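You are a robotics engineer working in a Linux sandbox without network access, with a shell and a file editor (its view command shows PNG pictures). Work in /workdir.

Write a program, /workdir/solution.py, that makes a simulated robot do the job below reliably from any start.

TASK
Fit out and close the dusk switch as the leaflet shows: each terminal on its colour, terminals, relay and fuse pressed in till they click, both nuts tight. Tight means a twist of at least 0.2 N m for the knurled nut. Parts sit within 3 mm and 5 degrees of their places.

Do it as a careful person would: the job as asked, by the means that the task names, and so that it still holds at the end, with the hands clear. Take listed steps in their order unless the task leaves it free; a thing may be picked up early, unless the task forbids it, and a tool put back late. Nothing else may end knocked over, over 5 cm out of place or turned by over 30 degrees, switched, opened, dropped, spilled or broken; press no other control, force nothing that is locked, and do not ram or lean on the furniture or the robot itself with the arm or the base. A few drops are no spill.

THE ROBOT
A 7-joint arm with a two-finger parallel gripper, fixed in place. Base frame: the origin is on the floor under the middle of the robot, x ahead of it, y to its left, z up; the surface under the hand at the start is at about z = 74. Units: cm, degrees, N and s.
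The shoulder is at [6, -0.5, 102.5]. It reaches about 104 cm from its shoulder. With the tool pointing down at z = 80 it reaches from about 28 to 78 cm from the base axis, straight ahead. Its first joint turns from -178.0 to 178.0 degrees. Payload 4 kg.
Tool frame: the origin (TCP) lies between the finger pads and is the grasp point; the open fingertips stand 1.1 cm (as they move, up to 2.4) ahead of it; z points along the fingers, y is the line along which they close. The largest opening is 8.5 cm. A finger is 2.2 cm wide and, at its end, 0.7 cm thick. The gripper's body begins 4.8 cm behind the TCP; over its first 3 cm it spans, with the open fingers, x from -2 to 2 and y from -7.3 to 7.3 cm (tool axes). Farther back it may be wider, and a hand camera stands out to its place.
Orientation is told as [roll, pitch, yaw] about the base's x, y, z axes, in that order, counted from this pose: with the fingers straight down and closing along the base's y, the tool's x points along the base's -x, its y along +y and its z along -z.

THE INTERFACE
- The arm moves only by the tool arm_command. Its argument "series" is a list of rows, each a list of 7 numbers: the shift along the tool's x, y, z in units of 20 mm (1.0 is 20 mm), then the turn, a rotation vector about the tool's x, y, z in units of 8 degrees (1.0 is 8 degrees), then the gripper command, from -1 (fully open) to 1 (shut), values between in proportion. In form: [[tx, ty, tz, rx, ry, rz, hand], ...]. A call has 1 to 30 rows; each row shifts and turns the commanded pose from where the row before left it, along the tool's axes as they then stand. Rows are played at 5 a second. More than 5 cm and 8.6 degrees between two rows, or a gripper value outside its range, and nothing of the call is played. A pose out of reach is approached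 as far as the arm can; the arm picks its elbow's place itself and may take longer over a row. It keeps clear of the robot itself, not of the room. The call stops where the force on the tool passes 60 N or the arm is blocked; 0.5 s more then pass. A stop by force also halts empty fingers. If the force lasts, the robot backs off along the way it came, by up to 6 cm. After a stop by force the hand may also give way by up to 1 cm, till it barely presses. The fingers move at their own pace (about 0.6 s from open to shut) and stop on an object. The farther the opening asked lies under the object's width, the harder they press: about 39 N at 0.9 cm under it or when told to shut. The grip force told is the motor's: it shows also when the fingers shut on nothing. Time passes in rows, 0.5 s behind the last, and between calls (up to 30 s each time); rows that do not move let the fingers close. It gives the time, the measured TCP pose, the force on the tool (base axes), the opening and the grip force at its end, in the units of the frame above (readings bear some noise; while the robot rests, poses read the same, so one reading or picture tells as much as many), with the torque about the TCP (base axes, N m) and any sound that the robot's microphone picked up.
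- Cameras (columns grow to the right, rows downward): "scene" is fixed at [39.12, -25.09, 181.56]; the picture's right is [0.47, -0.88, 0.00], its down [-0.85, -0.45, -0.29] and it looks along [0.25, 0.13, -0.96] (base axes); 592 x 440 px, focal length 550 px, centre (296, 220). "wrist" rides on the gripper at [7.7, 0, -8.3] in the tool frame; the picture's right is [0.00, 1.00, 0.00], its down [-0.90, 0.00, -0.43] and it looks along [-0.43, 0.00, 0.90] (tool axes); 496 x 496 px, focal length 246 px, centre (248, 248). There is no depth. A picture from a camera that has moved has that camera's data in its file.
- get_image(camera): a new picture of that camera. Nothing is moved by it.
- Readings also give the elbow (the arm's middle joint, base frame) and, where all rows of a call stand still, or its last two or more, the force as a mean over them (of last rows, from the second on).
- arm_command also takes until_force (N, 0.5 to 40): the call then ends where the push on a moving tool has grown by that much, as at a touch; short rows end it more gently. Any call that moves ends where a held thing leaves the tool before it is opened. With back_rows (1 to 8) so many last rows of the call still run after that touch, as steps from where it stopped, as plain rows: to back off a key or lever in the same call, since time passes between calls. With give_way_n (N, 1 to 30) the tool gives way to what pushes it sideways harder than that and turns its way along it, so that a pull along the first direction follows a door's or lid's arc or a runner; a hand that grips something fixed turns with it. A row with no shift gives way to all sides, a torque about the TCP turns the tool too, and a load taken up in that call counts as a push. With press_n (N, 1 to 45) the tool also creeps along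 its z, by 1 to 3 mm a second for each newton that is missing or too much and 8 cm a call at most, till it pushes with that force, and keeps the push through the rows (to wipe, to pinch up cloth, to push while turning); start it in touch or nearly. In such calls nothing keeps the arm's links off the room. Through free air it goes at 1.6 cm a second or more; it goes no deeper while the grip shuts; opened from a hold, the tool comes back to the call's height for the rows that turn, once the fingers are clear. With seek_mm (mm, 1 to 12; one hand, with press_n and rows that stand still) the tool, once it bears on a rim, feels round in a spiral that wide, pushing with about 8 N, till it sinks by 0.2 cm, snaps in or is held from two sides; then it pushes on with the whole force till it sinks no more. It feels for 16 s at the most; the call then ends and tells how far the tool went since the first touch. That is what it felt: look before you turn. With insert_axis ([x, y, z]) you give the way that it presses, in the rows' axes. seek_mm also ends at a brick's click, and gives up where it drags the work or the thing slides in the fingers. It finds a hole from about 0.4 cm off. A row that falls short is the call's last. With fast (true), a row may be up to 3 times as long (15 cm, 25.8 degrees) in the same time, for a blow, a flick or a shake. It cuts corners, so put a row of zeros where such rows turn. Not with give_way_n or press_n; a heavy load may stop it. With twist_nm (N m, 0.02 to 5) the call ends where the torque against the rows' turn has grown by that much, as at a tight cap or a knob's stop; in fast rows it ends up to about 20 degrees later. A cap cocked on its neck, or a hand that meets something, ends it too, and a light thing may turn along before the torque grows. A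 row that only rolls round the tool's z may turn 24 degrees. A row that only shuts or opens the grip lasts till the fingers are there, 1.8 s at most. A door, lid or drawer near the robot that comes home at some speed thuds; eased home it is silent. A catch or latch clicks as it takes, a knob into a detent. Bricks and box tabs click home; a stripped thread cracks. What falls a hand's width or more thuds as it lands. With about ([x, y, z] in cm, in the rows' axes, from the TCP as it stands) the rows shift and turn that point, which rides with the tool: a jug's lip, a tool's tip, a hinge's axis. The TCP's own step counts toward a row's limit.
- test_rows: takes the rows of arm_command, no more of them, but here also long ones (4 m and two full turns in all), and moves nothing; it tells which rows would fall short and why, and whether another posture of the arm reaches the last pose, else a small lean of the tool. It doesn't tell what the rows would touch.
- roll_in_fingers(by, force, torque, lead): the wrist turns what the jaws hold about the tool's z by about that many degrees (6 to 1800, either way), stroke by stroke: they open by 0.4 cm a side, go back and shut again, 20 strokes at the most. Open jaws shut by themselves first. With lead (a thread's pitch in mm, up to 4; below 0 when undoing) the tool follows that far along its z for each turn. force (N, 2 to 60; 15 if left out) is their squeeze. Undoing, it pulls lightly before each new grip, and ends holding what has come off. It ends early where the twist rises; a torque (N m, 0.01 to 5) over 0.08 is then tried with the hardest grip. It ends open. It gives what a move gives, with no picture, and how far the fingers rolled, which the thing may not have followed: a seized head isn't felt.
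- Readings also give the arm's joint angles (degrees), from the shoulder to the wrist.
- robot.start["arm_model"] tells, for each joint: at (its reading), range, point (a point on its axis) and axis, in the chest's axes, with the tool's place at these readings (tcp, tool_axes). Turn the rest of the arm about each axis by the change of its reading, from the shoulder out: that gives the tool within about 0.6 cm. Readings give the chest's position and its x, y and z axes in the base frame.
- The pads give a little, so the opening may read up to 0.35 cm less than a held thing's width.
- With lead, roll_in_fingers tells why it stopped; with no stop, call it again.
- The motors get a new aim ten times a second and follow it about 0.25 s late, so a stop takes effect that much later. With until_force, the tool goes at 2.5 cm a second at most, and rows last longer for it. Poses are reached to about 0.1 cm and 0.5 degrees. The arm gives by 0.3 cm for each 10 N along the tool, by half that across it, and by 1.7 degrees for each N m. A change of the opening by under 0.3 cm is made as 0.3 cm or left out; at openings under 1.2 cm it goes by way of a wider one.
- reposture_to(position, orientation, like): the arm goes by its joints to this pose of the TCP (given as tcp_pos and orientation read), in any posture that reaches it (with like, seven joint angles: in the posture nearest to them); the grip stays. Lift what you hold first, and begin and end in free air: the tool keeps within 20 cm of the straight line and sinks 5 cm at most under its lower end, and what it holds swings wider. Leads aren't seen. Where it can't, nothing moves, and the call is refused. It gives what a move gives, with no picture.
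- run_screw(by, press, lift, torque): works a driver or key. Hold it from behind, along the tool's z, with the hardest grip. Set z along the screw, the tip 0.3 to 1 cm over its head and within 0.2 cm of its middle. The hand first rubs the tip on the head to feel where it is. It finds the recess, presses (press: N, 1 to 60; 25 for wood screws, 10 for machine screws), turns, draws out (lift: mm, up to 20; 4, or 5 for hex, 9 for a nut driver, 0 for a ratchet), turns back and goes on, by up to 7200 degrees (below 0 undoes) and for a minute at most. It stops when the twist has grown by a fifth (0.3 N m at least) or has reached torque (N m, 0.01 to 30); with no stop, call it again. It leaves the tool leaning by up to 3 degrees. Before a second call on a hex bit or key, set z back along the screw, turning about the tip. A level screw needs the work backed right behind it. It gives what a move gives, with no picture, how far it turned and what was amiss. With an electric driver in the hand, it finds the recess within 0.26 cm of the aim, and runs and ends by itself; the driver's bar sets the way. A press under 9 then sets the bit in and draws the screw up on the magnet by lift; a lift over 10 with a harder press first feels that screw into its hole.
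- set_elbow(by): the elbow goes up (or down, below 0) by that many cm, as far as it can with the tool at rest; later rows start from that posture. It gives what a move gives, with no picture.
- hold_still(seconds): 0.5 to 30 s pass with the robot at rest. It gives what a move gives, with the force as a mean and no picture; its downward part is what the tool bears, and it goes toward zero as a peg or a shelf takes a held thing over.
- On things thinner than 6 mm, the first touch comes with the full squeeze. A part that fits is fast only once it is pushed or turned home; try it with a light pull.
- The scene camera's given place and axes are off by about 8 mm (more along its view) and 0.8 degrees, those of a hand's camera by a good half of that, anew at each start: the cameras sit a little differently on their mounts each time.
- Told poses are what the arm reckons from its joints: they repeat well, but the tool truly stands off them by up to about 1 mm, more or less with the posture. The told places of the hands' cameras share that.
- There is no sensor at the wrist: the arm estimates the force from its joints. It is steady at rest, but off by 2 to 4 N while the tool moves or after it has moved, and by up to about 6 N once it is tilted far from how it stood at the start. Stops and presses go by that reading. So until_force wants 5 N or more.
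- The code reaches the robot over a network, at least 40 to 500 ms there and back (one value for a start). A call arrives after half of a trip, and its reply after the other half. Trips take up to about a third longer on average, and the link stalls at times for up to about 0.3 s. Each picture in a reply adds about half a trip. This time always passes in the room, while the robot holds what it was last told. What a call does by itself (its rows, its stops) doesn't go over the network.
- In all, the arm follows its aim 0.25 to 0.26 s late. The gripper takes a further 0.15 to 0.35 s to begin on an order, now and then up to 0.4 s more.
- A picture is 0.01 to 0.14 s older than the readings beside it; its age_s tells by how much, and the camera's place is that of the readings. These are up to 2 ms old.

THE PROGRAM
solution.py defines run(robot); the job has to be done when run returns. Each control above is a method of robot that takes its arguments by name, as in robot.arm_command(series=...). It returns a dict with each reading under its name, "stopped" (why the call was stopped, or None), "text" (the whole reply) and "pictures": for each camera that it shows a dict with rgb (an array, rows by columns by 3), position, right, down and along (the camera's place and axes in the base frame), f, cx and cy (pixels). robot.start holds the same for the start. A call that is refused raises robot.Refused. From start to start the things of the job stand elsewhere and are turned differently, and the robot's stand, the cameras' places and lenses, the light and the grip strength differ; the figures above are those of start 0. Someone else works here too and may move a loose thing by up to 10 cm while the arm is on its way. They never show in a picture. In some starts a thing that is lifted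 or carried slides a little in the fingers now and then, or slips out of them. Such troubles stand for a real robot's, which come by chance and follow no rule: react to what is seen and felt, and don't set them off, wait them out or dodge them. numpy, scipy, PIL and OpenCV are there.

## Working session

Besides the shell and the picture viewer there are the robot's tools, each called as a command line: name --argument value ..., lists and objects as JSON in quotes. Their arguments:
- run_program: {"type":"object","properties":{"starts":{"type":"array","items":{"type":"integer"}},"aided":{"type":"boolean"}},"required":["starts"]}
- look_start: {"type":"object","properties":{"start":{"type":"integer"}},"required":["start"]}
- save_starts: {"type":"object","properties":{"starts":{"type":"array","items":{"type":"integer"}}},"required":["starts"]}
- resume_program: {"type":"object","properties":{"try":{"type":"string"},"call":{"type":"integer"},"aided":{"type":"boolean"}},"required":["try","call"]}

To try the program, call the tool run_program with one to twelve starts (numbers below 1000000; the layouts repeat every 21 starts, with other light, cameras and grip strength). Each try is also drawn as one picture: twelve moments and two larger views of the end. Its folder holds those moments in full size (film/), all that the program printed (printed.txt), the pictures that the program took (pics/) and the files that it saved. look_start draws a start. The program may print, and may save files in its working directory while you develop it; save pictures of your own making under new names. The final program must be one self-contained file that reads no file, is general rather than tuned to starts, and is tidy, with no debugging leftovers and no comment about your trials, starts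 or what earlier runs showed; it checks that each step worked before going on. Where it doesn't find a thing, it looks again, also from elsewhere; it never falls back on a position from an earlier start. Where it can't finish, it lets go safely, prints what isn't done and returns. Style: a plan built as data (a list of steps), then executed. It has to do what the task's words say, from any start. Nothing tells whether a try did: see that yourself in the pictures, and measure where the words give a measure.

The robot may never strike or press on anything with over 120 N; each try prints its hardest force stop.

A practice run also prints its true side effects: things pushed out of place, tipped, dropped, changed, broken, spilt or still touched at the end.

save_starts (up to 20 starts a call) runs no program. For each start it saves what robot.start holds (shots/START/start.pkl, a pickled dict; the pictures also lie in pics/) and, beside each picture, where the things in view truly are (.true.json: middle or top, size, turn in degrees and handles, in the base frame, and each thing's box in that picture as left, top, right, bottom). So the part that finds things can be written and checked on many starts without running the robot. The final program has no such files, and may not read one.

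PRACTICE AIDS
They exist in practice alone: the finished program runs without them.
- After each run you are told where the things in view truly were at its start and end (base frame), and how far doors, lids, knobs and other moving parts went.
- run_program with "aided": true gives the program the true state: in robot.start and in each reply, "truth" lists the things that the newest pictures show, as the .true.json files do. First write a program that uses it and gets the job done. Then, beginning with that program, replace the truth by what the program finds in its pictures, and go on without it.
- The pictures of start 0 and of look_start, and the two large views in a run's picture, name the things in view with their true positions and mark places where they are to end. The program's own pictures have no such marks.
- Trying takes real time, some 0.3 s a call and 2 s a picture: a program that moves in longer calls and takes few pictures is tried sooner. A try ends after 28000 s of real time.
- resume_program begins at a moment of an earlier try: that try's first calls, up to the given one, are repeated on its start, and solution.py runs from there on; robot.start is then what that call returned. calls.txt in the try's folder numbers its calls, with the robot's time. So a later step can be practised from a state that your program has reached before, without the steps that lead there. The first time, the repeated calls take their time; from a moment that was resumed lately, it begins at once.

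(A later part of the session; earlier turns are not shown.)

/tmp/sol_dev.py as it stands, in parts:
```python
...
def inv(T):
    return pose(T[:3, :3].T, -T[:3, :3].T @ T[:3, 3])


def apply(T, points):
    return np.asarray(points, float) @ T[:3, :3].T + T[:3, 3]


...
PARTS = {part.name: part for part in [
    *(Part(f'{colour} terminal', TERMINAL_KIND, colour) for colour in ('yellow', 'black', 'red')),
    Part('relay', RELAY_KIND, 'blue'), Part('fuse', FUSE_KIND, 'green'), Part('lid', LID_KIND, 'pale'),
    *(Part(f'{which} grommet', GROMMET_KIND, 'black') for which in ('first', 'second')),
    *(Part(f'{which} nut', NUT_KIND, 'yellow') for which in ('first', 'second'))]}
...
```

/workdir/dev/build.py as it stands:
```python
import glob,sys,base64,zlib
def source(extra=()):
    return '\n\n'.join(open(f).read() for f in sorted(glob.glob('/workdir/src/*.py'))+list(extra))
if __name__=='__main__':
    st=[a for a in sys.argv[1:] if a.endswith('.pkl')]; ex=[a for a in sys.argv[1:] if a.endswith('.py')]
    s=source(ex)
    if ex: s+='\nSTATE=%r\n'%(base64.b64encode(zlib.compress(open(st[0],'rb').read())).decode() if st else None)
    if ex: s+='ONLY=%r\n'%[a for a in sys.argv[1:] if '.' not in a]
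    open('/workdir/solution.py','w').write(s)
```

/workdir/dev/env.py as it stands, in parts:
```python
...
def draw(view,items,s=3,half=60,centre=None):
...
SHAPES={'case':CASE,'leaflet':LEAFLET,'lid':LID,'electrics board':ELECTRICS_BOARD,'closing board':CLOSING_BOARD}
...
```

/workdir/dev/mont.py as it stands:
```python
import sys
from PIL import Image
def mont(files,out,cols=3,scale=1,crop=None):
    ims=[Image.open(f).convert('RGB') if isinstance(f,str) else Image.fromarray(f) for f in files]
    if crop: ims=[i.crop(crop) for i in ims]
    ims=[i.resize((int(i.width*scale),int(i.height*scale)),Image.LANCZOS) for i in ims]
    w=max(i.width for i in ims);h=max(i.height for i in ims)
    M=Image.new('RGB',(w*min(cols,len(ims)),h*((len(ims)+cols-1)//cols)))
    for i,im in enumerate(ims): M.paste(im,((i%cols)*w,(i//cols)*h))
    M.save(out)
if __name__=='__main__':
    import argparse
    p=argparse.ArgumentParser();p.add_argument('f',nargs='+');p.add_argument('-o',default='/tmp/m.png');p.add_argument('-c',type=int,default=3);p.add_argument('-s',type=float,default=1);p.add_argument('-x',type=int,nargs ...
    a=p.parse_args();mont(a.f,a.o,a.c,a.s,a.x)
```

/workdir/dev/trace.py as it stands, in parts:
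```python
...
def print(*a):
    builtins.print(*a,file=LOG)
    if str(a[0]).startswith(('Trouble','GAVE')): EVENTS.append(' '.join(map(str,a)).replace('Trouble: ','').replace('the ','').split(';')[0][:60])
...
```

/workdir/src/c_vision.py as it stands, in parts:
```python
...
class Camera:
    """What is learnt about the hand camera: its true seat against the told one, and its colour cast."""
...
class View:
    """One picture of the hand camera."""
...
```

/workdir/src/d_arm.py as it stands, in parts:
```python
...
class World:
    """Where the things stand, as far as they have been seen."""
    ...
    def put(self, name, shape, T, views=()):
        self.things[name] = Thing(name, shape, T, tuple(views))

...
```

```bash
cd /workdir/dev; cat > drops.py <<'E'
from env import *
ALL={**SHAPES,**{k:p.kind.shape for k,p in PARTS.items()}}
def mkview(d,cam):
    v=View.__new__(View); v.__dict__.update(d); v.rgb=d['rgb'].astype('f4')+.5; v.camera=cam; v.tints={}; v.novelty=1; return v
def load(f):
    d=pickle.load(open(f,'rb')); cam=Camera(); cam.seat,cam.grey=d['seat'],d['grey']; w=World()
    for k,T in d['world'].items(): w.put(k,ALL[k],T)
    w.middle=d['world']['case'][:3,3]; d['w']=w
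    for k in('refs','now','close'): d[k]=[mkview(v,cam) for v in d[k]]
    if d['part']=='lid': d['true']=next(x for x in d['truth'] if 'sensor' in x['name'])
    return d
def drops(*words):
    for f in sorted(glob.glob('../runs/*/drop_*.pkl')):
        d=load(f); d['tag']=f[8:].replace('_start','/').split('/drop')[0]
        if not words or any(x in d['part'] for x in words): yield d
E
cat > t1.py <<'E'
from drops import *
out=[]
for d in drops('lid'):
    c=d['world']['case']; x=d['true']; print(d['tag'],apply(inv(c),x['centre']),x['tilt'])
    out.append(draw(d['now'][0],[],0.8,170,centre=np.array(x['centre'])))
mont(out,'/tmp/m.png',4)
E
python3 t1.py
```

```text
023/0 [-0.39  2.95  8.06] 8
023/10 [-0.34  4.12  8.22] 11
023/12 [-1.75 -0.36  6.68] 0
023/13 [0.8  3.8  8.15] 11
023/19 [-1.01  1.68  7.66] 14
023/2 [ 6.11 -5.75  5.98] 27
023/3 [0.07 0.06 6.85] 0
023/5 [-2.15  0.96  6.76] 0
```

View /tmp/m.png

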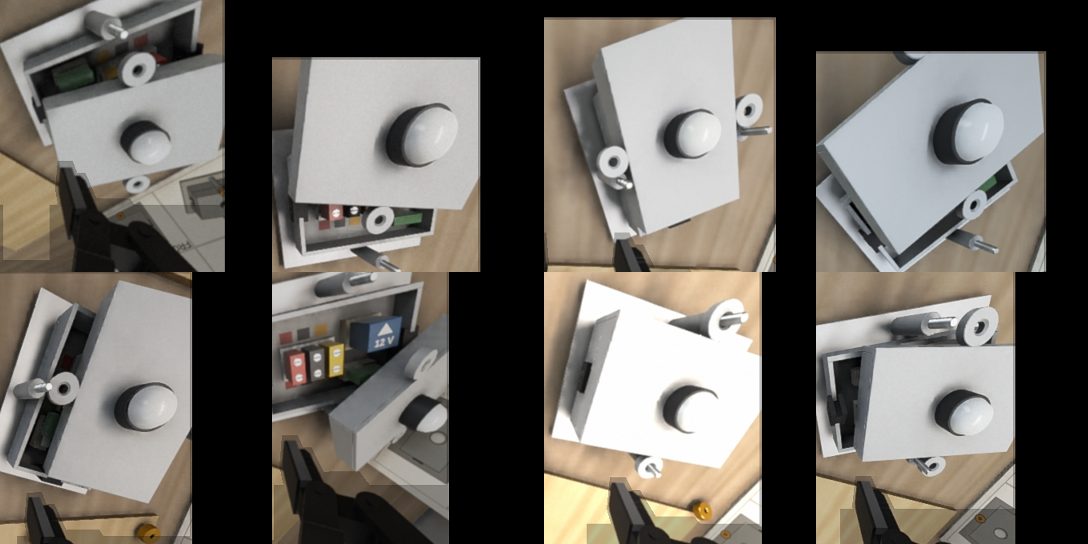

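```bash
cd /workdir; wc -l src/*; ls dev runs | head -100
```

```text
   12 src/00_head.py
  173 src/a_geom.py
  108 src/b_shapes.py
  102 src/b_zkinds.py
  179 src/c_vision.py
  333 src/d_arm.py
  196 src/e_find.py
  213 src/f_scout.py
  201 src/g_plan.py
  189 src/h_job.py
  137 src/i_run.py
 1843 total
dev:
big.pkl
build.py
cal.pkl
cal.py
case.pkl
dimfit.py
dims.py
dims2.py
dims3.py
drops.py
e1.py
e2.py
e3.py
e4.py
e5.py
e6.py
ed.py
env.py
f2.py
f3.py
f4.py
fake.py
fitcase.py
ins.py
lib0.py
loc.pkl
mont.py
near.py
ortho.py
p.sh
prof.py
show.py
st.py
surv.py
t1.py
t2.py
t_.py
tbig.py
tblob.py
tboard.py
tface.py
tgrom.py
tloc.py
tmap.py
tplan.py
tplan2.py
trace.py
tsight.py
tsight2.py
x1.py
x2.py
x_collect.py
xdrop.py

runs:
002_start7
003_start7
004_start7
004_start8
005_start0
005_start5
006_start1
006_start12
006_start13
006_start16
006_start19
006_start3
006_start4
006_start6
006_start8
006_start9
007_start0
008_start0
009_start0
010_start0
011_start0
012_start0
013_start0
014_start0
015_start0
016_start0
017_start0
018_start0
019_start1
019_start2
019_start3
019_start4
020_start1
020_start2
020_start4
020_start5
020_start6
020_start7
020_start8
020_start9
021_start0
021_start10
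021_start11
021_start12
```

```bash
cd /workdir; cat src/00_head.py src/a_geom.py src/b_shapes.py src/b_zkinds.py
```

```text
"""Fits out and closes the dusk switch: terminals, relay, fuse, grommets, lid and nuts, in the leaflet's order."""
import contextlib
import functools
import itertools
from dataclasses import dataclass
from operator import itemgetter

import cv2
import numpy as np
from scipy import ndimage
from scipy.spatial import ConvexHull
from scipy.spatial.transform import Rotation
# ----------------------------------------------------------------------------- geometry
X, Y, Z = np.eye(3)
TABLE = 74.0


def unit(v):
    return np.asarray(v, float) / np.linalg.norm(v)


def pose(R=None, t=(0, 0, 0)):
    T = np.eye(4)
    if R is not None:
        T[:3, :3] = R
    T[:3, 3] = t
    return T


def shift(*t):
    return pose(None, np.ravel(t))


def turn(axis, degrees):
    return pose(Rotation.from_rotvec(np.asarray(axis) * np.radians(degrees)).as_matrix())


def flat_pose(x, y, z, yaw):
    return shift(x, y, z) @ turn(Z, yaw)


def inv(T):
    return pose(T[:3, :3].T, -T[:3, :3].T @ T[:3, 3])


def apply(T, points):
    return np.asarray(points, float) @ T[:3, :3].T + T[:3, 3]


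def nudge(T, d):
    """T shifted by d[:3] and turned about its own origin by the rotation vector d[3:] (outer axes)."""
    return pose(Rotation.from_rotvec(d[3:]).as_matrix() @ T[:3, :3], T[:3, 3] + d[:3])


def gap(A, B):
    """Distance (cm) and angle (degrees) between two poses."""
    cosine = (np.trace(A[:3, :3].T @ B[:3, :3]) - 1) / 2
    return np.linalg.norm(A[:3, 3] - B[:3, 3]), np.degrees(np.arccos(np.clip(cosine, -1, 1)))


def heading(v):
    return np.degrees(np.arctan2(v[1], v[0]))


def lean(T):
    """Degrees between a pose's z axis and the vertical."""
    return np.degrees(np.arccos(np.clip(T[2, 2], -1, 1)))


def is_level(T):
    """Whether one of a pose's axes stands upright."""
    return np.abs(T[2, :3]).max() > np.cos(np.radians(0.5))


def turn_onto(T, direction):
    """T turned about its origin by the least angle that lays one of its axes along the direction."""
    along = direction @ T[:3, :3]
    nearest = np.abs(along).argmax()
    rotation = Rotation.align_vectors([direction], [np.sign(along[nearest]) * T[:3, nearest]])[0]
    return pose(rotation.as_matrix() @ T[:3, :3], T[:3, 3])


def box(x0, x1, y0, y1, z0, z1):
    lo, hi = np.sort([[x0, y0, z0], [x1, y1, z1]], axis=0)
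    return np.r_[(lo + hi) / 2, (hi - lo) / 2, 0]


def block(x, y, wx, wy, z0, z1):
    return box(x - wx / 2, x + wx / 2, y - wy / 2, y + wy / 2, z0, z1)


def rod(x, y, radius, z0, z1):
    return np.r_[x, y, (z0 + z1) / 2, radius, radius, (z1 - z0) / 2, 1]


def loop(points):
    points = np.asarray(points, float)
    return np.stack([points, np.roll(points, -1, 0)], 1)


def rectangle(x, y, wx, wy, z):
    return loop([(x + i * wx / 2, y + j * wy / 2, z) for i, j in ((-1, -1), (1, -1), (1, 1), (-1, 1))])


def circle(x, y, radius, z):
    a = np.linspace(0, 2 * np.pi, 24, endpoint=False)
    return loop(np.c_[x + radius * np.cos(a), y + radius * np.sin(a), np.full(24, z)])


def outline(solid):
    """The edges of a box or the two rims of a rod."""
    x, y, z, hx, hy, hz, is_rod = solid
    if is_rod:
        return np.r_[circle(x, y, hx, z - hz), circle(x, y, hx, z + hz)]
    low, high = (rectangle(x, y, 2 * hx, 2 * hy, z + s * hz) for s in (-1, 1))
    return np.r_[low, high, np.stack([low[:, 0], high[:, 0]], 1)]


def prism(*profiles):
    """The edges of a body that is given by level cuts, each a list of its corners."""
    rings = [np.array(profile, float) for profile in profiles]
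    return np.concatenate([loop(ring) for ring in rings] + [np.stack(pair, 1) for pair in zip(rings, rings[1:])])


class Shape:
    """A rigid thing: boxes and upright rods that fill it, and the edges that a camera can see on it."""

    def __init__(self, solids, edges=None, marks=(), spacing=0.15):
        self.solids = np.array(solids)
        self.spacing = spacing
        self.edges = np.concatenate([*(map(outline, self.solids) if edges is None else edges), *marks])
        along = self.edges[:, 1] - self.edges[:, 0]
        lengths = np.linalg.norm(along, axis=1)
        counts = np.maximum(1, np.round(lengths / spacing - 1)).astype(int)
        self.owner = np.repeat(np.arange(len(counts)), counts)
        self.part = np.concatenate([np.arange(1, n + 1) / (n + 1) for n in counts])
        self.points = self.edges[self.owner, 0] + self.part[:, None] * along[self.owner]
        self.tangents = (along / lengths[:, None])[self.owner]
        self.corners = np.unique(np.concatenate([outline(s)[:, 0] for s in self.solids]), axis=0)
        self.probes = np.r_[self.points, self.corners]
        self.low, self.high = self.corners.min(0), self.corners.max(0)
        self.middle, self.radius = (self.low + self.high) / 2, np.linalg.norm(self.high - self.low) / 2

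    def hides(self, eye, points, shrink=0.02):
        """Which points lie behind the shape as seen from the eye (all in the shape's frame)."""
        start = (eye - self.solids[:, :3])[None]
        ray = (points - eye)[:, None] + 1e-9
        half = self.solids[None, :, 3:6] - shrink
        a, b = (-half - start) / ray, (half - start) / ray
        near, far = np.minimum(a, b).max(2), np.maximum(a, b).min(2)
        qa = (ray[..., :2] ** 2).sum(2)
        qb = (ray[..., :2] * start[..., :2]).sum(2)
        root = np.sqrt(np.maximum(qb ** 2 - qa * ((start[..., :2] ** 2).sum(2) - half[..., 0] ** 2), 0))
        is_rod = self.solids[:, 6] > 0
        near = np.where(is_rod, np.maximum(near, (-qb - root) / qa), near)
        far = np.where(is_rod, np.minimum(far, (-qb + root) / qa), far)
        return ((near < far) & (near < 1) & (far > 0)).any(1)

    def distance(self, points):
        """Distance of points from the shape, negative inside."""
        d = np.abs(points[:, None] - self.solids[None, :, :3])
        is_rod = self.solids[:, 6] > 0
        d[:, is_rod, 0] = np.hypot(d[:, is_rod, 0], d[:, is_rod, 1])
        d[:, is_rod, 1] = -1e3
        d -= self.solids[None, :, 3:6]
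        return (np.linalg.norm(np.maximum(d, 0), axis=2) + np.minimum(d.max(2), 0)).min(1)

    def nearest(self, points, enough):
        """The least distance of the points from the shape, counted up to enough."""
        near = points[(np.abs(points - self.middle) < self.high - self.middle + enough).all(1)]
        return self.distance(near).min(initial=enough) if len(near) else enough

    def seen_from(self, eye):
        """Points and tangents of the edges in sight, with the contours of rods."""
        points, tangents = [self.points], [self.tangents]
        for x, y, z, r, _, hz, _ in self.solids[self.solids[:, 6] > 0]:
            away = np.hypot(eye[0] - x, eye[1] - y)
            heights = z + np.arange(self.spacing - hz, hz - self.spacing / 2, self.spacing)
            for side in (-1, 1) if away > 2 * r else ():
                a = np.arctan2(eye[1] - y, eye[0] - x) + side * np.arccos(r / away)
                points.append(np.outer(heights, Z) + [x + r * np.cos(a), y + r * np.sin(a), 0])
                tangents.append(np.tile(Z, (len(heights), 1)))
        points, tangents = np.concatenate(points), np.concatenate(tangents)
        keep = ~self.hides(eye, points)
        return points[keep], tangents[keep]
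# ----------------------------------------------------------------------------- the things of the job
BAYS_X = (-0.4, -2.1, -3.8)
STUD_Y, STUD_TOP = 5.6, 8.1
FLOOR, BAY_TOP, SOCKET_TOP, NOTCH_FOOT, WALL_TOP = 1.6, 2.5, 2.8, 2.4, 4.0
RELAY_XY, FUSE_XY, NOTCH_X = (3.0, 1.5), (3.0, -2.2), 6.8
BOARD_TOP, POCKET_TOP = 0.87, 2.0
FUSE_POCKET = shift(4.5, 5, POCKET_TOP + 1.08)


def case_shape():
    solids = [block(0, 0, 17, 13.6, 0, 0.95), block(0, 0, 14, 9, 0, FLOOR),
              block(*RELAY_XY, 3.24, 2.64, 0, SOCKET_TOP), block(*FUSE_XY, 3.24, 1.44, 0, SOCKET_TOP)]
    edges = [rectangle(0, 0, 17.03, 13.58, 0.95), rectangle(BAYS_X[1], 0, 5.24, 3.25, BAY_TOP),
             rectangle(*RELAY_XY, 3.25, 2.64, SOCKET_TOP), rectangle(*FUSE_XY, 3.24, 1.44, SOCKET_TOP),
             rectangle(RELAY_XY[0], RELAY_XY[1] + 0.6, 0.55, 0.15, SOCKET_TOP)]
    for x in BAYS_X:
        edges += [rectangle(x, 0, 1.2, 2.6, BAY_TOP), rectangle(x, 0, 1.2, 5.58, FLOOR + 0.01)]
    for s in (-1, 1):
        rim = [(-7, 4.5), (7, 4.5), (7, 0.8), (6.6, 0.8), (6.6, 4.1), (-6.6, 4.1), (-6.6, 0.8), (-7, 0.8)]
        solids += [block(0, 4.3 * s, 14, 0.4, 0, WALL_TOP), block(NOTCH_X * s, 0, 0.4, 9, 0, NOTCH_FOOT),
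                   block(NOTCH_X * s, 2.65, 0.4, 3.7, 0, WALL_TOP), block(NOTCH_X * s, -2.65, 0.4, 3.7, 0, WALL_TOP),
                   rod(0, STUD_Y * s, 0.72, 0, 5.92), rod(0, STUD_Y * s, 0.25, 5.92, STUD_TOP),
                   block(BAYS_X[1], 1.47 * s, 5.2, 0.26, 0, BAY_TOP),
                   block(BAYS_X[1] + 2.47 * s, 0, 0.26, 3.2, 0, BAY_TOP),
                   block(BAYS_X[1] + 0.85 * s, 0, 0.42, 3.2, 0, BAY_TOP)]
        edges += [loop([(x, y * s, WALL_TOP) for x, y in rim]), rectangle(NOTCH_X * s, 0, 0.4, 1.6, NOTCH_FOOT),
                  circle(0, STUD_Y * s, 0.72, 5.92),
                  rectangle(RELAY_XY[0] + 0.7 * s, RELAY_XY[1] - 0.3, 0.15, 0.55, SOCKET_TOP),
                  rectangle(FUSE_XY[0] + 0.8 * s, FUSE_XY[1], 0.85, 0.15, SOCKET_TOP)]
    return Shape(solids, edges, spacing=0.25)


def lid_shape():
    body, collar = block(0, 0, 14, 9, 0, 2.8), rod(0, 0, 1.6, 2.8, 4.4)
    ears = [rod(0, s * STUD_Y, 1.15, 1.95, 2.75) for s in (-1, 1)]
    rims = [circle(0, s * STUD_Y, r, 2.75) for s in (-1, 1) for r in (1.15, 0.34)]
    return Shape([body, collar, *ears, rod(0, 0, 0.9, 4.4, 5.4)], [outline(body), outline(collar), *rims], spacing=0.25)


def board_shape(pockets):
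    solids = [block(0, 0, 22, 28, 0, BOARD_TOP)]
    edges = [rectangle(0, 0, 22, 28, BOARD_TOP)]
    for x, y, top, (wide, long), (hole_wide, hole_long) in pockets:
        for s in (-1, 1):
            solids += [box(x + s * hole_wide / 2, x + s * wide / 2, y - long / 2, y + long / 2, 0, top),
                       box(x - wide / 2, x + wide / 2, y + s * hole_long / 2, y + s * long / 2, 0, top)]
        edges += [outline(block(x, y, wide, long, BOARD_TOP, top)), rectangle(x, y, hole_wide, hole_long, top)]
    return Shape(solids, edges, spacing=0.3)


def chamfered(x, wx, wy, half, inset, rise):
    """The solids and edges of a block whose foot is chamfered."""
    cuts = [rectangle(x, 0, wx - 2 * i, wy - 2 * i, z)[:, 0] for i, z in ((0, half), (0, rise - half), (inset, -half))]
    return [block(x, 0, wx, wy, rise - half, half), block(x, 0, wx - 2 * inset, wy - 2 * inset, -half, 0)], prism(*cuts)


def terminal_shape():
    solids, edges = chamfered(0, 1.2, 2.6, 1.5, 0.155, 0.165)
    return Shape(solids, [edges], [circle(0, y, 0.36, 1.5) for y in (-0.7, 0.7)])


def grommet_shape():
    waist = [(0.25, 0.77), (0.25, 1.2), (0.65, 1.2), (0.65, -1.2), (0.25, -1.2), (0.25, -0.77)]
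    solids = [block(0, 0, 0.5, 1.54, -0.55, 0.98)]
    edges = [loop([(s * x, s * y, 0.98) for s in (1, -1) for x, y in waist]), np.delete(outline(solids[0]), range(4, 8), 0)]
    for s in (-1, 1):
        flange, flange_edges = chamfered(0.45 * s, 0.4, 2.4, 0.98, 0.1, 0.2)
        solids += flange
        edges += [flange_edges[4:], *(circle(0, 0.1, r, 0.66 * s)[..., [2, 0, 1]] for r in (0.28, 0.51))]
    return Shape(solids, edges)


CASE = case_shape()
LID = lid_shape()
CLOSING_BOARD = board_shape([])
ELECTRICS_BOARD = board_shape([(x, -6, 1.7, (2.92, 4.32), (1.35, 2.75)) for x in (-6, 0, 6)] +
                              [(-4, 5, POCKET_TOP, (3.3, 3.1), (1.75, 1.55)),
                               (*FUSE_POCKET[:2, 3], POCKET_TOP, (4.1, 1.82), (2.52, 0.22))])
LEAFLET = Shape([box(-21, 21, 0, 12, 0, 30.4)], [loop([(-21, 0, 0), (21, 0, 0), (21, 0, 30.4), (-21, 0, 30.4)])], spacing=0.5)
TERMINAL = terminal_shape()
RELAY = Shape([block(0, 0, 2.56, 2.16, -1.38, 1.38), block(0, 0.6, 0.54, 0.16, -2.38, -1.38),
               *(block(x, -0.3, 0.16, 0.54, -2.38, -1.38) for x in (-0.7, 0.7))],
              marks=[loop([(0, 1, 1.39), (-0.62, -0.02, 1.39), (0.62, -0.02, 1.39)])])
FUSE = Shape([block(0, 0, 2.86, 0.85, -1.08, 1.08), *(block(x, 0, 0.83, 0.1, -2.1, -1.08) for x in (-0.8, 0.8))])
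GROMMET = grommet_shape()
NUT = Shape([rod(0, 0, 1.32, -0.5, 0.5), rod(0, 0, 0.73, -1.0, -0.5)], marks=[circle(0, 0, 0.34, z) for z in (0.5, -1.0)])


def fingertip(opening):
    """How far the fingertips stand ahead of the TCP."""
    return np.sqrt(5.75 ** 2 - (opening / 2 - 0.55) ** 2) - 3.3


def finger_solids(opening):
    tip, h = fingertip(opening), opening / 2
    return [box(-wide, wide, s * (h + inner), s * (h + outer), tip - back, tip - front) for s in (-1, 1)
            for wide, inner, outer, front, back in
            ((1.1, 0, 0.72, 0, 3.75), (0.8, 0.7, 1.35, 0.9, 3.75), (1.4, 0.1, 2.6, 3.75, 5.8))]


@functools.cache
def hand_shape(opening):
    """The hand, its camera and the wrist in the tool frame; all but the fingers with some room to spare."""
    tip = fingertip(opening)
    return Shape(finger_solids(opening) + [
        block(0, 0, 4.2, opening + 7.4, tip - 7.5, tip - 4.4), block(0, 0, 4.6, 14.8, -9.5, -4.6),
        rod(0, 0, 4.6, -14, -7.6), rod(0, 0, 5.2, -36, -14), box(4, 10.6, -2.8, 2.8, -13, -6.9),
        box(0, 8.5, -5.2, 5.2, -20, -13)], spacing=0.5)
# ----------------------------------------------------------------------------- the loose parts and how to hold them
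@dataclass
class Grasps:
    """Ways to hold a part: tool poses in its frame, the widths held, and how firm each hold is (0 to 1)."""
    tools: np.ndarray
    widths: np.ndarray
    firmness: np.ndarray


@dataclass(eq=False)
class Kind:
    """A sort of loose part. Its z points up when it is fitted.

    body is its main solid, twins are the turns that leave it the same, and handles are pairs of opposite faces,
    each as a frame whose y is the line to close along and the half sizes of the block between them. sides are the
    axes that can point up while it lies on the table, and entry is how deep it goes into its seat.
    """
    shape: Shape
    body: np.ndarray
    twins: list
    handles: list
    sides: list
    entry: float

    def skin(self):
        """Points spread evenly over the body, and their normals scaled by the area each stands for."""
        corners = outline(self.body)[:, 0]
        hull = ConvexHull(corners)
        triangles = corners[hull.simplices]
        areas = np.linalg.norm(np.cross(triangles[:, 1] - triangles[:, 0], triangles[:, 2] - triangles[:, 0]), axis=1)
        count, rng = 260, np.random.default_rng(0)
        which = np.searchsorted(np.cumsum(areas), (np.arange(count) + 0.5) / count * areas.sum())
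        points = np.einsum('nk,nkj->nj', rng.dirichlet(np.ones(3), count), triangles[which])
        return points, hull.equations[which, :3] * hull.area / count

    def same(self, A, B, distance, angle):
        """Whether two poses of the part differ by less than so much, its symmetries allowed for."""
        if len(self.twins) > 2:
            return gap(A, B)[0] < distance and lean(inv(A) @ B) < angle
        return any(np.less(gap(A @ twin, B), (distance, angle)).all() for twin in self.twins)

    def grasps(self):
        found = []
        for frame, half in self.handles:
            narrow = half[0] < 0.2
            face = np.array(list(itertools.product(np.linspace(-0.9, 0.9, 10), [0], np.linspace(-0.9, 0.9, 10)))) * half
            full = min(1, 2.2 * 1.9 / (4 * half[0] * half[2]))
            for flip, angle in itertools.product((0, 180), range(0, 360, 15 if narrow else 5)):
                aim = turn(Z, flip) @ turn(Y, angle)
                across, _, along = (face @ aim[:3, :3]).T
                sides = (0, -0.3, 0.3, -0.6, 0.6) if not narrow else (0, -0.7, 0.7) if angle % 90 else (0,)
                for side, depth in itertools.product(sides, along.min() + np.arange(0.6, 2.7, 0.15)):
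                    covered = (np.abs(across - side) < 1.1) & (along < depth)
                    if covered.mean() > 0.25 * full and depth < along.max() + 0.4:
                        askew = np.linalg.norm(face[covered].mean(0))
                        found.append((frame @ aim @ shift(side, 0, depth - fingertip(2 * half[1])), 2 * half[1],
                                      min(1, covered.mean() / full) - 0.1 * askew - 0.1 * abs(side)))
        tools, widths, firmness = map(np.array, zip(*found))
        free = np.ones(len(tools), bool)
        for x, side in itertools.product((-1.1, 1.1), (-1, 1)):
            corner = np.c_[np.full(len(tools), x), side * (widths / 2 + 0.3), fingertip(widths), np.ones(len(tools))]
            free &= self.shape.distance(np.einsum('nij,nj->ni', tools, corner)[:, :3]) > 0.15
        return Grasps(tools[free], widths[free], firmness[free])


def flat_handles(body, *axes):
    frames = {'x': turn(Z, 90), 'y': np.eye(4), 'z': turn(X, 90)}
    return [(frames[axis], np.abs(body[3:6] @ frames[axis][:3, :3])) for axis in axes]


def round_handles(solid):
    return [(shift(solid[:3]) @ turn(Z, angle), np.array([0.15, solid[3], solid[5]])) for angle in range(0, 180, 15)]


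def block_kind(shape, body, twins, axes, sides, entry):
    return Kind(shape, body, twins, flat_handles(body, *axes), sides, entry)


HALF_TURNS = [np.eye(4), turn(Z, 180)]
TERMINAL_KIND = block_kind(TERMINAL, block(0, 0, 1.2, 2.6, -1.5, 1.5), HALF_TURNS, 'xyz', [X, -X, Y, -Y], 0.9)
RELAY_KIND = block_kind(RELAY, RELAY.solids[0], [np.eye(4)], 'xy', [X, -X, Y, -Y], 1.0)
FUSE_KIND = block_kind(FUSE, FUSE.solids[0], HALF_TURNS, 'xy', [Y, -Y], 1.02)
GROMMET_KIND = block_kind(GROMMET, block(0, 0, 1.3, 2.4, -0.98, 0.98), HALF_TURNS, 'xyz', [X, -X, Y, -Y], 2.03)
NUT_KIND = Kind(NUT, NUT.solids[0], [turn(Z, angle) for angle in range(0, 360, 15)], round_handles(NUT.solids[0]),
                [apply(turn(Z, angle) @ turn(Y, 55), Z) for angle in range(0, 360, 30)], 1.35)
LID_KIND = Kind(LID, LID.solids[0], HALF_TURNS, round_handles(LID.solids[1]), [], 2.15)


@dataclass(eq=False)
class Part:
    name: str
    kind: Kind
    colour: str


PARTS = {part.name: part for part in [
    *(Part(f'{colour} terminal', TERMINAL_KIND, colour) for colour in ('yellow', 'black', 'red')),
    Part('relay', RELAY_KIND, 'blue'), Part('fuse', FUSE_KIND, 'green'), Part('lid', LID_KIND, 'pale'),
    *(Part(f'{which} grommet', GROMMET_KIND, 'black') for which in ('first', 'second')),
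    *(Part(f'{which} nut', NUT_KIND, 'yellow') for which in ('first', 'second'))]}
```

```bash
cd /workdir; cat src/c_vision.py src/e_find.py
```

```text
# ----------------------------------------------------------------------------- pictures and edge fitting
FLAT = (3, 3, 0, 0, 0, 0.5)
LEVEL = (1, 1, 0.3, 0, 0, 0.5)
FREE = (1, 1, 1, 0.5, 0.5, 0.5)

# Conditions on log(red / green), log(green / blue) and log(brightness) that all have to be positive.
TINTS = {
    'red': lambda a, b, v: [(a - 0.6 * b - 0.25) / 0.1],
    'yellow': lambda a, b, v: [np.maximum((b - 0.54) / 0.1, np.minimum((v - 0.62) / 0.1, 0.3)), (b - 1.2 * a + 0.1) / 0.1],
    'green': lambda a, b, v: [(-a - 0.04) / 0.06, (b + 0.02) / 0.06],
    'blue': lambda a, b, v: [(-b - 0.1) / 0.05, (-a - 0.04) / 0.06],
    'black': lambda a, b, v: [(0.16 - a - b - 0.05 * np.minimum(v + 1, 0)) / 0.07, (0.1 - v) / 0.3,
                              (a + 0.17) / 0.06, (b + 0.17) / 0.06],
    'pale': lambda a, b, v: [(0.18 - a - b) / 0.08, (v + 0.3) / 0.3, (a + b + 0.25) / 0.08],
    'board': lambda a, b, v: [(b - 0.215) / 0.05, (v + 0.4) / 0.3],
}


@dataclass
class Thing:
    name: str
    shape: Shape
    pose: np.ndarray
    views: tuple = ()


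class Camera:
    """What is learnt about the hand camera: its true seat against the told one, and its colour cast."""

    def __init__(self):
        self.seat = np.eye(4)
        self.grey = np.full(3, 128.0)

    def balance(self, views, table_points, blockers=()):
        """Takes the colour of a neutral grey from the wood of the table."""
        wood = [sample(view.rgb, view.pixels(table_points)[None])[0, in_sight(view, table_points, blockers)] for view in views]
        self.grey = np.median(np.concatenate(wood), axis=0) * (0.82, 0.94, 1.13)


class View:
    """One picture of the hand camera."""

    def __init__(self, picture, camera, tool, opening):
        axes = np.array([picture['right'], picture['down'], picture['along']], float).T
        self.told = pose(Rotation.from_matrix(axes).as_matrix(), picture['position'])
        self.camera, self.tool = camera, tool
        self.f, self.centre = picture['f'], np.array([picture['cx'], picture['cy']]) - 0.5
        self.rgb = cv2.GaussianBlur(picture['rgb'].astype(np.float32), (0, 0), 0.6)
        self.tints, self.novelty = {}, 1
        self.free = np.zeros(self.rgb.shape[:2], np.uint8)
        self.free[3:int(self.centre[1] + 0.34 * self.f), 3:-3] = 1
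        between = int(min(opening / 2, 1.5) * self.f / 13)
        self.free[3:int(self.centre[1] + 0.62 * self.f), int(self.centre[0]) - between:int(self.centre[0]) + between + 2] = 1
        for solid in finger_solids(opening):
            grown = solid + [0, 0, 0, 0.1, 0.1, 0.1, 0]
            corners = self.pixels(apply(tool, outline(grown).reshape(-1, 3)))
            cv2.fillConvexPoly(self.free, cv2.convexHull(np.round(corners).astype(np.int32)), 0)

    @property
    def pose(self):
        return self.told @ self.camera.seat

    @property
    def eye(self):
        return self.pose[:3, 3]

    def pixels(self, points):
        P = apply(inv(self.pose), points)
        return P[..., :2] / np.maximum(P[..., 2:], 0.1) * self.f + self.centre

    def shows(self, pixels):
        u, v = np.moveaxis(np.clip(np.round(pixels), 0, np.array(self.free.shape[::-1]) - 1).astype(int), -1, 0)
        return self.free[v, u] > 0

    def tint(self, colour):
        """How surely each pixel has that colour, from -1 to 1; 0 where the hand hides it."""
        key = (colour, *self.camera.grey)
        if key not in self.tints:
            r, g, b = np.moveaxis(np.log(self.rgb / self.camera.grey + 0.04), 2, 0)
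            sure = np.clip(np.min(TINTS[colour](r - g, g - b, g), axis=0), -1, 1)
            self.tints[key] = (np.minimum(sure, self.novelty) * self.free).astype(np.float32)
        return self.tints[key]

    def discount(self, earlier, centre):
        """Leaves a colour only to what has changed, around a point, since an earlier picture from the same place."""
        square = centre + rectangle(0, 0, 12, 12, 0)[:, 0]
        warp = cv2.getPerspectiveTransform(*(view.pixels(square).astype(np.float32) for view in (earlier, self)))
        before, free = (cv2.warpPerspective(image, warp, self.free.shape[::-1]) for image in (earlier.rgb, earlier.free))
        before, now, near = np.log(before + 6), np.log(self.rgb + 6), np.ones((2, 2))
        change = np.maximum(now - cv2.dilate(before, near), cv2.erode(before, near) - now).max(2)
        self.tints, self.novelty = {}, np.clip((change - 0.18) / 0.08, -1, 1) * free

    def find_edges(self, pixels, normals, reach):
        """Offset along each normal to the most likely colour edge, and that edge's contrast."""
        steps = np.arange(-reach - 1, reach + 1.01, 0.5)
        lines = pixels[:, None] + steps[None, :, None] * normals[:, None]
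        across = normals[:, None, ::-1] * [-1, 1]
        profile = sum(sample(self.rgb, lines + k * across, cv2.INTER_CUBIC) for k in (-1, 0, 1)) / 3
        slope = np.linalg.norm(profile[:, 2:] - profile[:, :-2], axis=2)
        before, here, after = slope[:, :-2], slope[:, 1:-1], slope[:, 2:]
        merit = here * (here >= after) * (here > before) * np.exp(-1.5 * (steps[2:-2] / reach) ** 2)
        at = np.arange(len(merit)), merit.argmax(1)
        fine = 0.25 * (before[at] - after[at]) / np.minimum(before[at] - 2 * here[at] + after[at], -1e-6)
        return steps[2:-2][at[1]] + np.clip(fine, -0.5, 0.5), here[at] * (merit[at] > 0)


def sample(image, pixels, method=cv2.INTER_LINEAR):
    """Image values at pixels given as an array of rows by columns by 2."""
    return cv2.remap(image, pixels.astype(np.float32), None, method, borderMode=cv2.BORDER_REPLICATE)


def in_sight(view, points, blockers):
    seen = view.shows(view.pixels(points))
    for thing in blockers:
        back = inv(thing.pose)
        seen[seen] = ~thing.shape.hides(apply(back, view.eye), apply(back, points[seen]))
    return seen


def match_edges(shape, T, view, reach, blockers):
    """The shape's edge points in sight, their normals in the picture, offsets to picture edges and contrasts."""
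    points, tangents = shape.seen_from(apply(inv(T), view.eye))
    points, tangents = apply(T, points), tangents @ T[:3, :3].T
    pixels = view.pixels(points)
    along = view.pixels(points + 0.1 * tangents) - pixels
    length = np.linalg.norm(along, axis=1)
    keep = in_sight(view, points, blockers) & (length * np.linalg.norm(points - view.eye, axis=1) > 0.03 * view.f)
    if not keep.any():
        return np.zeros((0, 3)), np.zeros((0, 2)), np.zeros(0), np.zeros(0)
    normals = along[keep, ::-1] * [-1, 1] / length[keep, None]
    return points[keep], normals, *view.find_edges(pixels[keep], normals, reach)


def edge_support(shape, T, views, blockers=()):
    """The share of the shape's edges in sight that the pictures bear out (0 to 1)."""
    matches = [match_edges(shape, T, view, 2, blockers) for view in views]
    offsets, contrasts = (np.concatenate([m[k] for m in matches]) for k in (2, 3))
    return float((np.exp(-offsets ** 2) * np.clip((contrasts - 2) / 6, 0, 1)).sum() / max(len(offsets), 30))


def edges_traced(shape, T, view):
    """How much of the picture's edges the shape accounts for, each counted once (in pixels of a broad line)."""
    points, normals, offsets, contrasts = match_edges(shape, T, view, 2, ())
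    traced = np.zeros(view.free.shape, np.float32)
    u, v = np.round(view.pixels(points) + offsets[:, None] * normals).astype(int).T
    np.maximum.at(traced, (v, u), np.exp(-offsets ** 2) * np.clip((contrasts - 2) / 6, 0, 1))
    return float(cv2.dilate(traced, np.ones((5, 5))).sum())


def fit_edges(shape, T, views, freedom, reaches=(4, 3, 2, 2, 1.5), blockers=(), axes=np.eye(3), calibrate=False):
    """Moves the pose till the shape's edges lie on those of the pictures.

    freedom is the expected error of the pose along and about the given axes (cm, radians); with calibrate the
    camera's seat is fitted as well.
    """
    basis = np.kron(np.eye(2), axes) * freedom
    seat_basis = np.diag([1, 1, 1, 0.02, 0.02, 0.02]) * calibrate
    total = np.zeros(12)
    for reach in reaches:
        rows, offsets, weights = [], [], []
        for view in views:
            points, normals, offset, contrast = match_edges(shape, T, view, reach, blockers)
            local = apply(inv(view.pose), points)
            pull = np.c_[normals, -(normals * local[:, :2]).sum(1) / local[:, 2]] * view.f / local[:, 2:]
            outer = pull @ view.pose[:3, :3].T
            rows.append(np.c_[np.c_[outer, np.cross(points - T[:3, 3], outer)] @ basis,
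                              -np.c_[pull, np.cross(local, pull)] @ seat_basis])
            offsets.append(offset)
            weights.append(np.clip((contrast - 3) / 25, 0, 1))
        J, offsets, weights = map(np.concatenate, (rows, offsets, weights))
        step = np.zeros(12)
        for scale in (reach, reach / 2, reach / 4, reach / 4):
            w = weights / (1 + ((offsets - J @ step) / scale) ** 2) / reach
            step = np.linalg.solve((J.T * w) @ J + np.eye(12), (J.T * w) @ offsets - total)
        total += step
        T = nudge(T, basis @ step[:6])
        if calibrate:
            views[0].camera.seat = views[0].camera.seat @ nudge(np.eye(4), seat_basis @ step[6:])
    return T
# ----------------------------------------------------------------------------- finding things in pictures
GRID = 0.4
GRID_POINTS = np.stack(np.meshgrid(np.arange(24, 104, GRID), np.arange(-90, 56, GRID), [0.0], indexing='ij'), -1)[:, :, 0]
FACES = (np.eye(4), turn(X, 90), turn(Y, 90))
CUBE_TURNS = [pose(R) for R in Rotation.create_group('O').as_matrix()]


def top_view(views, colour, height, blockers=()):
    """A map of one colour on a level plane, as the mean over the pictures; NaN where none shows the place."""
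    points = GRID_POINTS + height * Z
    total, count = np.zeros((2, *points.shape[:2]))
    for view in views:
        pixels = view.pixels(points)
        steep = view.eye[2] - height > 0.5 * np.linalg.norm(points - view.eye, axis=2)
        seen = view.shows(pixels) & steep
        for thing in blockers:
            seen &= sample(shadow(view, thing.shape.corners, thing.pose), pixels, cv2.INTER_NEAREST) == 0
        total += sample(view.tint(colour), pixels) * seen
        count += seen
    return np.where(count > 0, total / np.maximum(count, 1), np.nan)


def shadow(view, corners, T):
    """The mask of a convex thing in a picture."""
    mask = np.zeros_like(view.free)
    points = apply(T, corners)
    points = points[apply(inv(view.pose), points)[:, 2] > 1]
    if len(points):
        cv2.fillConvexPoly(mask, cv2.convexHull(np.round(8 * view.pixels(points)).astype(np.int32)), 1, shift=3)
    return mask


def peaks(field, apart, least):
    """Grid indices of the highest local maxima of a map."""
    found = np.argwhere((field == ndimage.maximum_filter(field, int(2 * apart / GRID) | 1)) & (field > least))
    kept = []
    for index in sorted(map(tuple, found), key=lambda index: -field[index]):
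        if all(np.hypot(*np.subtract(index, other)) * GRID > apart for other in kept):
            kept.append(index)
    return kept


def find_rectangles(field, size, count=3):
    """Places and yaws at which a rectangle of that size stands out most from a map."""
    field = np.nan_to_num(field, nan=-0.3).astype(np.float32)
    reach = int((np.hypot(*size) / 2 + 2.5) / GRID)
    u, v = np.mgrid[-reach:reach + 1, -reach:reach + 1] * GRID
    yaws, scores = np.arange(0, 180, 4), []
    for c, s in zip(np.cos(np.radians(yaws)), np.sin(np.radians(yaws))):
        outside = np.maximum(np.abs(c * u + s * v) - size[0] / 2, np.abs(c * v - s * u) - size[1] / 2)
        inner, ring = outside < 0, (outside > 0) & (outside < 2)
        kernel = (inner / inner.sum() - ring / ring.sum()).astype(np.float32)
        scores.append(cv2.filter2D(field, -1, kernel, borderType=cv2.BORDER_REPLICATE))
    best, which = np.max(scores, axis=0), np.argmax(scores, axis=0)
    return [(*GRID_POINTS[index][:2], yaws[which[index]]) for index in peaks(best, 3, 0.5)[:count]]


def best_fit(shape, guesses, views, freedom=FLAT, blockers=()):
    """The best borne out of the poses fitted from several guesses, and its support."""
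    fits = [fit_edges(shape, T, views, freedom, (9, 7, 5, 4, 3, 2, 2, 1.5), blockers) for T in guesses]
    return max(((edge_support(shape, T, views, blockers), T) for T in fits), key=itemgetter(0), default=(0, None))


def find_leaflet(views):
    """How well the leaflet is borne out and its pose, by its pale sheet, which faces the robot and leans back."""
    across, up = (g.ravel() for g in np.meshgrid(np.linspace(-23.5, 23.5, 29), np.linspace(-3.6, 21, 12)))
    inside = (np.abs(across) < 21) & (up > 0)
    weights = np.where(inside, 1 / inside.sum(), -1 / (~inside).sum())
    places = np.array(list(itertools.product(np.arange(60, 102, 1.5), np.arange(-60, 30, 1.5), [TABLE + 0.1])))
    guesses = []
    for yaw in range(-110, -69, 5):
        stance = turn(Z, yaw) @ turn(X, -30)
        spots = places[:, None] + apply(stance, np.outer(across, X) + np.outer(up, Z))
        scores = sum(sample(view.tint('pale'), view.pixels(spots)) @ weights for view in views) / len(views)
        guesses.append((scores.max(), shift(places[scores.argmax()]) @ stance))
    return best_fit(LEAFLET, [T for _, T in sorted(guesses, key=itemgetter(0))[-3:]], views, (3, 3, 1, 0.03, 0.03, 0.5))


def find_blobs(views, colour, world, levels, blockers):
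    """Spots at some levels over the table where a small thing of that colour may lie, the likeliest first."""
    heights, fields = TABLE + np.array(levels), []
    for height in heights:
        seen = top_view(views, colour, height, blockers)
        here = ndimage.gaussian_filter(np.nan_to_num(seen, nan=-1), 0.45 / GRID)
        around = ndimage.gaussian_filter(np.nan_to_num(seen, nan=0), 3 / GRID)
        fields.append((here - 2 * np.maximum(around + 0.6, 0)) - 9 * ~world.at_work(GRID_POINTS))
    return [GRID_POINTS[index] + heights[np.argmax(fields, axis=0)[index]] * Z
            for index in peaks(np.max(fields, axis=0), 1.6, -0.7)]


def coverage(kind, rotations, places, views, colour):
    """For many poses: the body's area in the pictures that has the colour, less the area that hasn't."""
    points, normals = kind.skin
    points = np.einsum('nij,mj->nmi', rotations, points) + places[:, None]
    total = 0
    for view in views:
        facing = np.maximum(unit(view.eye - places[0]) @ rotations @ normals.T, 0)
        total = total + (sample(view.tint(colour), view.pixels(points)) * facing).sum(1)
    return total / len(views)


def rough_pose(kind, spot, views, colour, face, leaning, seed):
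    """A random search for the pose in which the body covers most of its colour, lying on a face or leaning."""
    rng, count = np.random.default_rng(seed), 600
    give = np.array([leaning, leaning, 1])
    rotations = (Rotation.from_rotvec(rng.normal(size=(count, 3)) * give * (0.4, 0.4, 0)).as_matrix()
                 @ spin(Z, rng.uniform(0, 2 * np.pi, count)) @ face[:3, :3])
    places = spot + rng.normal(size=(count, 3)) * (0.4, 0.4, 0.6)
    for spread in (0.3, 0.22, 0.16, 0.11, 0.08):
        best = np.argsort(-coverage(kind, rotations, places, views, colour))[:25]
        parents = np.r_[best, rng.choice(best, 225)]
        noise = rng.normal(size=(250, 6)) * spread * (np.arange(250) >= 25)[:, None]
        rotations = Rotation.from_rotvec(noise[:, 3:] * give).as_matrix() @ rotations[parents]
        places = places[parents] + noise[:, :3]
    best = coverage(kind, rotations, places, views, colour).argmax()
    return pose(rotations[best], places[best])


def colour_support(kind, T, views, colour):
    """How well the body's outline parts the colour from its surroundings (-1 to 1)."""
    corners, scores = outline(kind.body)[:, 0], []
    for view in views:
        inside = shadow(view, corners, T) & view.free
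        ring = shadow(view, corners * (1 + 0.4 / kind.body[3:6]), T) & view.free & ~inside
        if inside.sum() > 20 and ring.sum() > 20:
            scores.append((view.tint(colour)[inside > 0].mean() - view.tint(colour)[ring > 0].mean()) / 2)
    return np.mean(scores) if scores else -1


def skin_support(kind, T, views, colour, blockers):
    """How much of the colour the pictures show on that part of the body which nothing hides (-1 to 1)."""
    points, normals = apply(T, kind.skin[0]), kind.skin[1] @ T[:3, :3].T
    tints = [sample(view.tint(colour), view.pixels(points)[None])[0] for view in views]
    areas = [np.maximum(normals @ unit(view.eye - T[:3, 3]), 0) * in_sight(view, points, blockers) for view in views]
    return np.vdot(tints, areas) / max(np.sum(areas), 1)


def laid_level(kind, T, world):
    """The pose nearest to T in which the part rests squarely on the table, a board or something in the case."""
    T = turn_onto(T, Z)
    if world.over_case(T[:3, 3]):
        return T
    return shift(0, 0, world.ground(T[:3, 3]) - apply(T, kind.shape.corners)[:, 2].min()) @ T


def refit(kind, colour, guess, views, world, ignore=(), freedom=FREE):
    """How well the pictures bear out a part near a guessed pose (about 1 when right), and its fitted pose."""
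    blockers = [thing for thing in world.others(*ignore) if thing.name not in ('leaflet', 'closing board')
                and np.linalg.norm(thing.pose[:3, 3] - guess[:3, 3]) < thing.shape.radius + 10]
    T = fit_edges(kind.shape, guess, views, freedom, (5, 4, 3, 2, 1.5), blockers)
    floating = abs(world.clearance(kind.shape, T, ignore))
    if world.over_case(T[:3, 3]):
        coloured = min(0.35, 0.25 + 0.5 * skin_support(kind, T, views, colour, blockers))
    else:
        coloured = 0.6 * colour_support(kind, T, views, colour)
    return 0.8 * edge_support(kind.shape, T, views, blockers) + coloured - 0.3 * np.clip(floating - 0.2, 0, 1), T


def prefer_level(kind, colour, found, views, world, ignore=()):
    """A found merit and pose, or those of the level pose next to it if the pictures bear that out as well."""
    merit, T = found
    if gap(T, turn_onto(T, Z))[1] < 14:
        level = max((refit(kind, colour, guess, views, world, ignore, LEVEL) for guess in
                     (turn_onto(T, Z), laid_level(kind, T, world))), key=itemgetter(0))
        if level[0] > merit - 0.04:
            return level
    return found


def locate(kind, colour, spot, views, world, ignore=()):
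    """Like refit for a part in any pose near a spot; also tells the lead over the best other way round."""
    fits, rng = [], np.random.default_rng(0)

    def fit(guess, level):
        fits.append(refit(kind, colour, laid_level(kind, guess, world) if level else guess, views, world, ignore))
        return fits[-1]

    for seed, level in enumerate((True, False) * 2):
        _, rough = max((fit(rough_pose(kind, spot, views, colour, face, not level, seed), level) for face in FACES),
                       key=itemgetter(0))
        guesses = []
        for T in (rough @ cube for cube in CUBE_TURNS):
            if not any(kind.same(T, other, 1, 20) for other in guesses):
                guesses.append(T)
        cover = coverage(kind, np.array(guesses)[:, :3, :3], np.array(guesses)[:, :3, 3], views, colour)
        for T in itertools.compress(guesses, cover >= cover.max() - 0.5 * abs(cover.max())):
            fit(T, level)
        for _ in range(8):
            merit, T = max(fits, key=itemgetter(0))
            if 0.45 < merit < 0.9:
                fit(nudge(T, rng.normal(size=6) * (0.25, 0.25, 0.15, 0.1, 0.1, 0.2)), level)
        merit, T = max(fits, key=itemgetter(0))
        if merit > (0.95 if seed else 1.05) or merit < 0.25:
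            break
    lead = merit - max([m for m, other in fits if not kind.same(T, other, 1, 30)], default=0)
    return *prefer_level(kind, colour, (merit, T), views, world, ignore), lead
```

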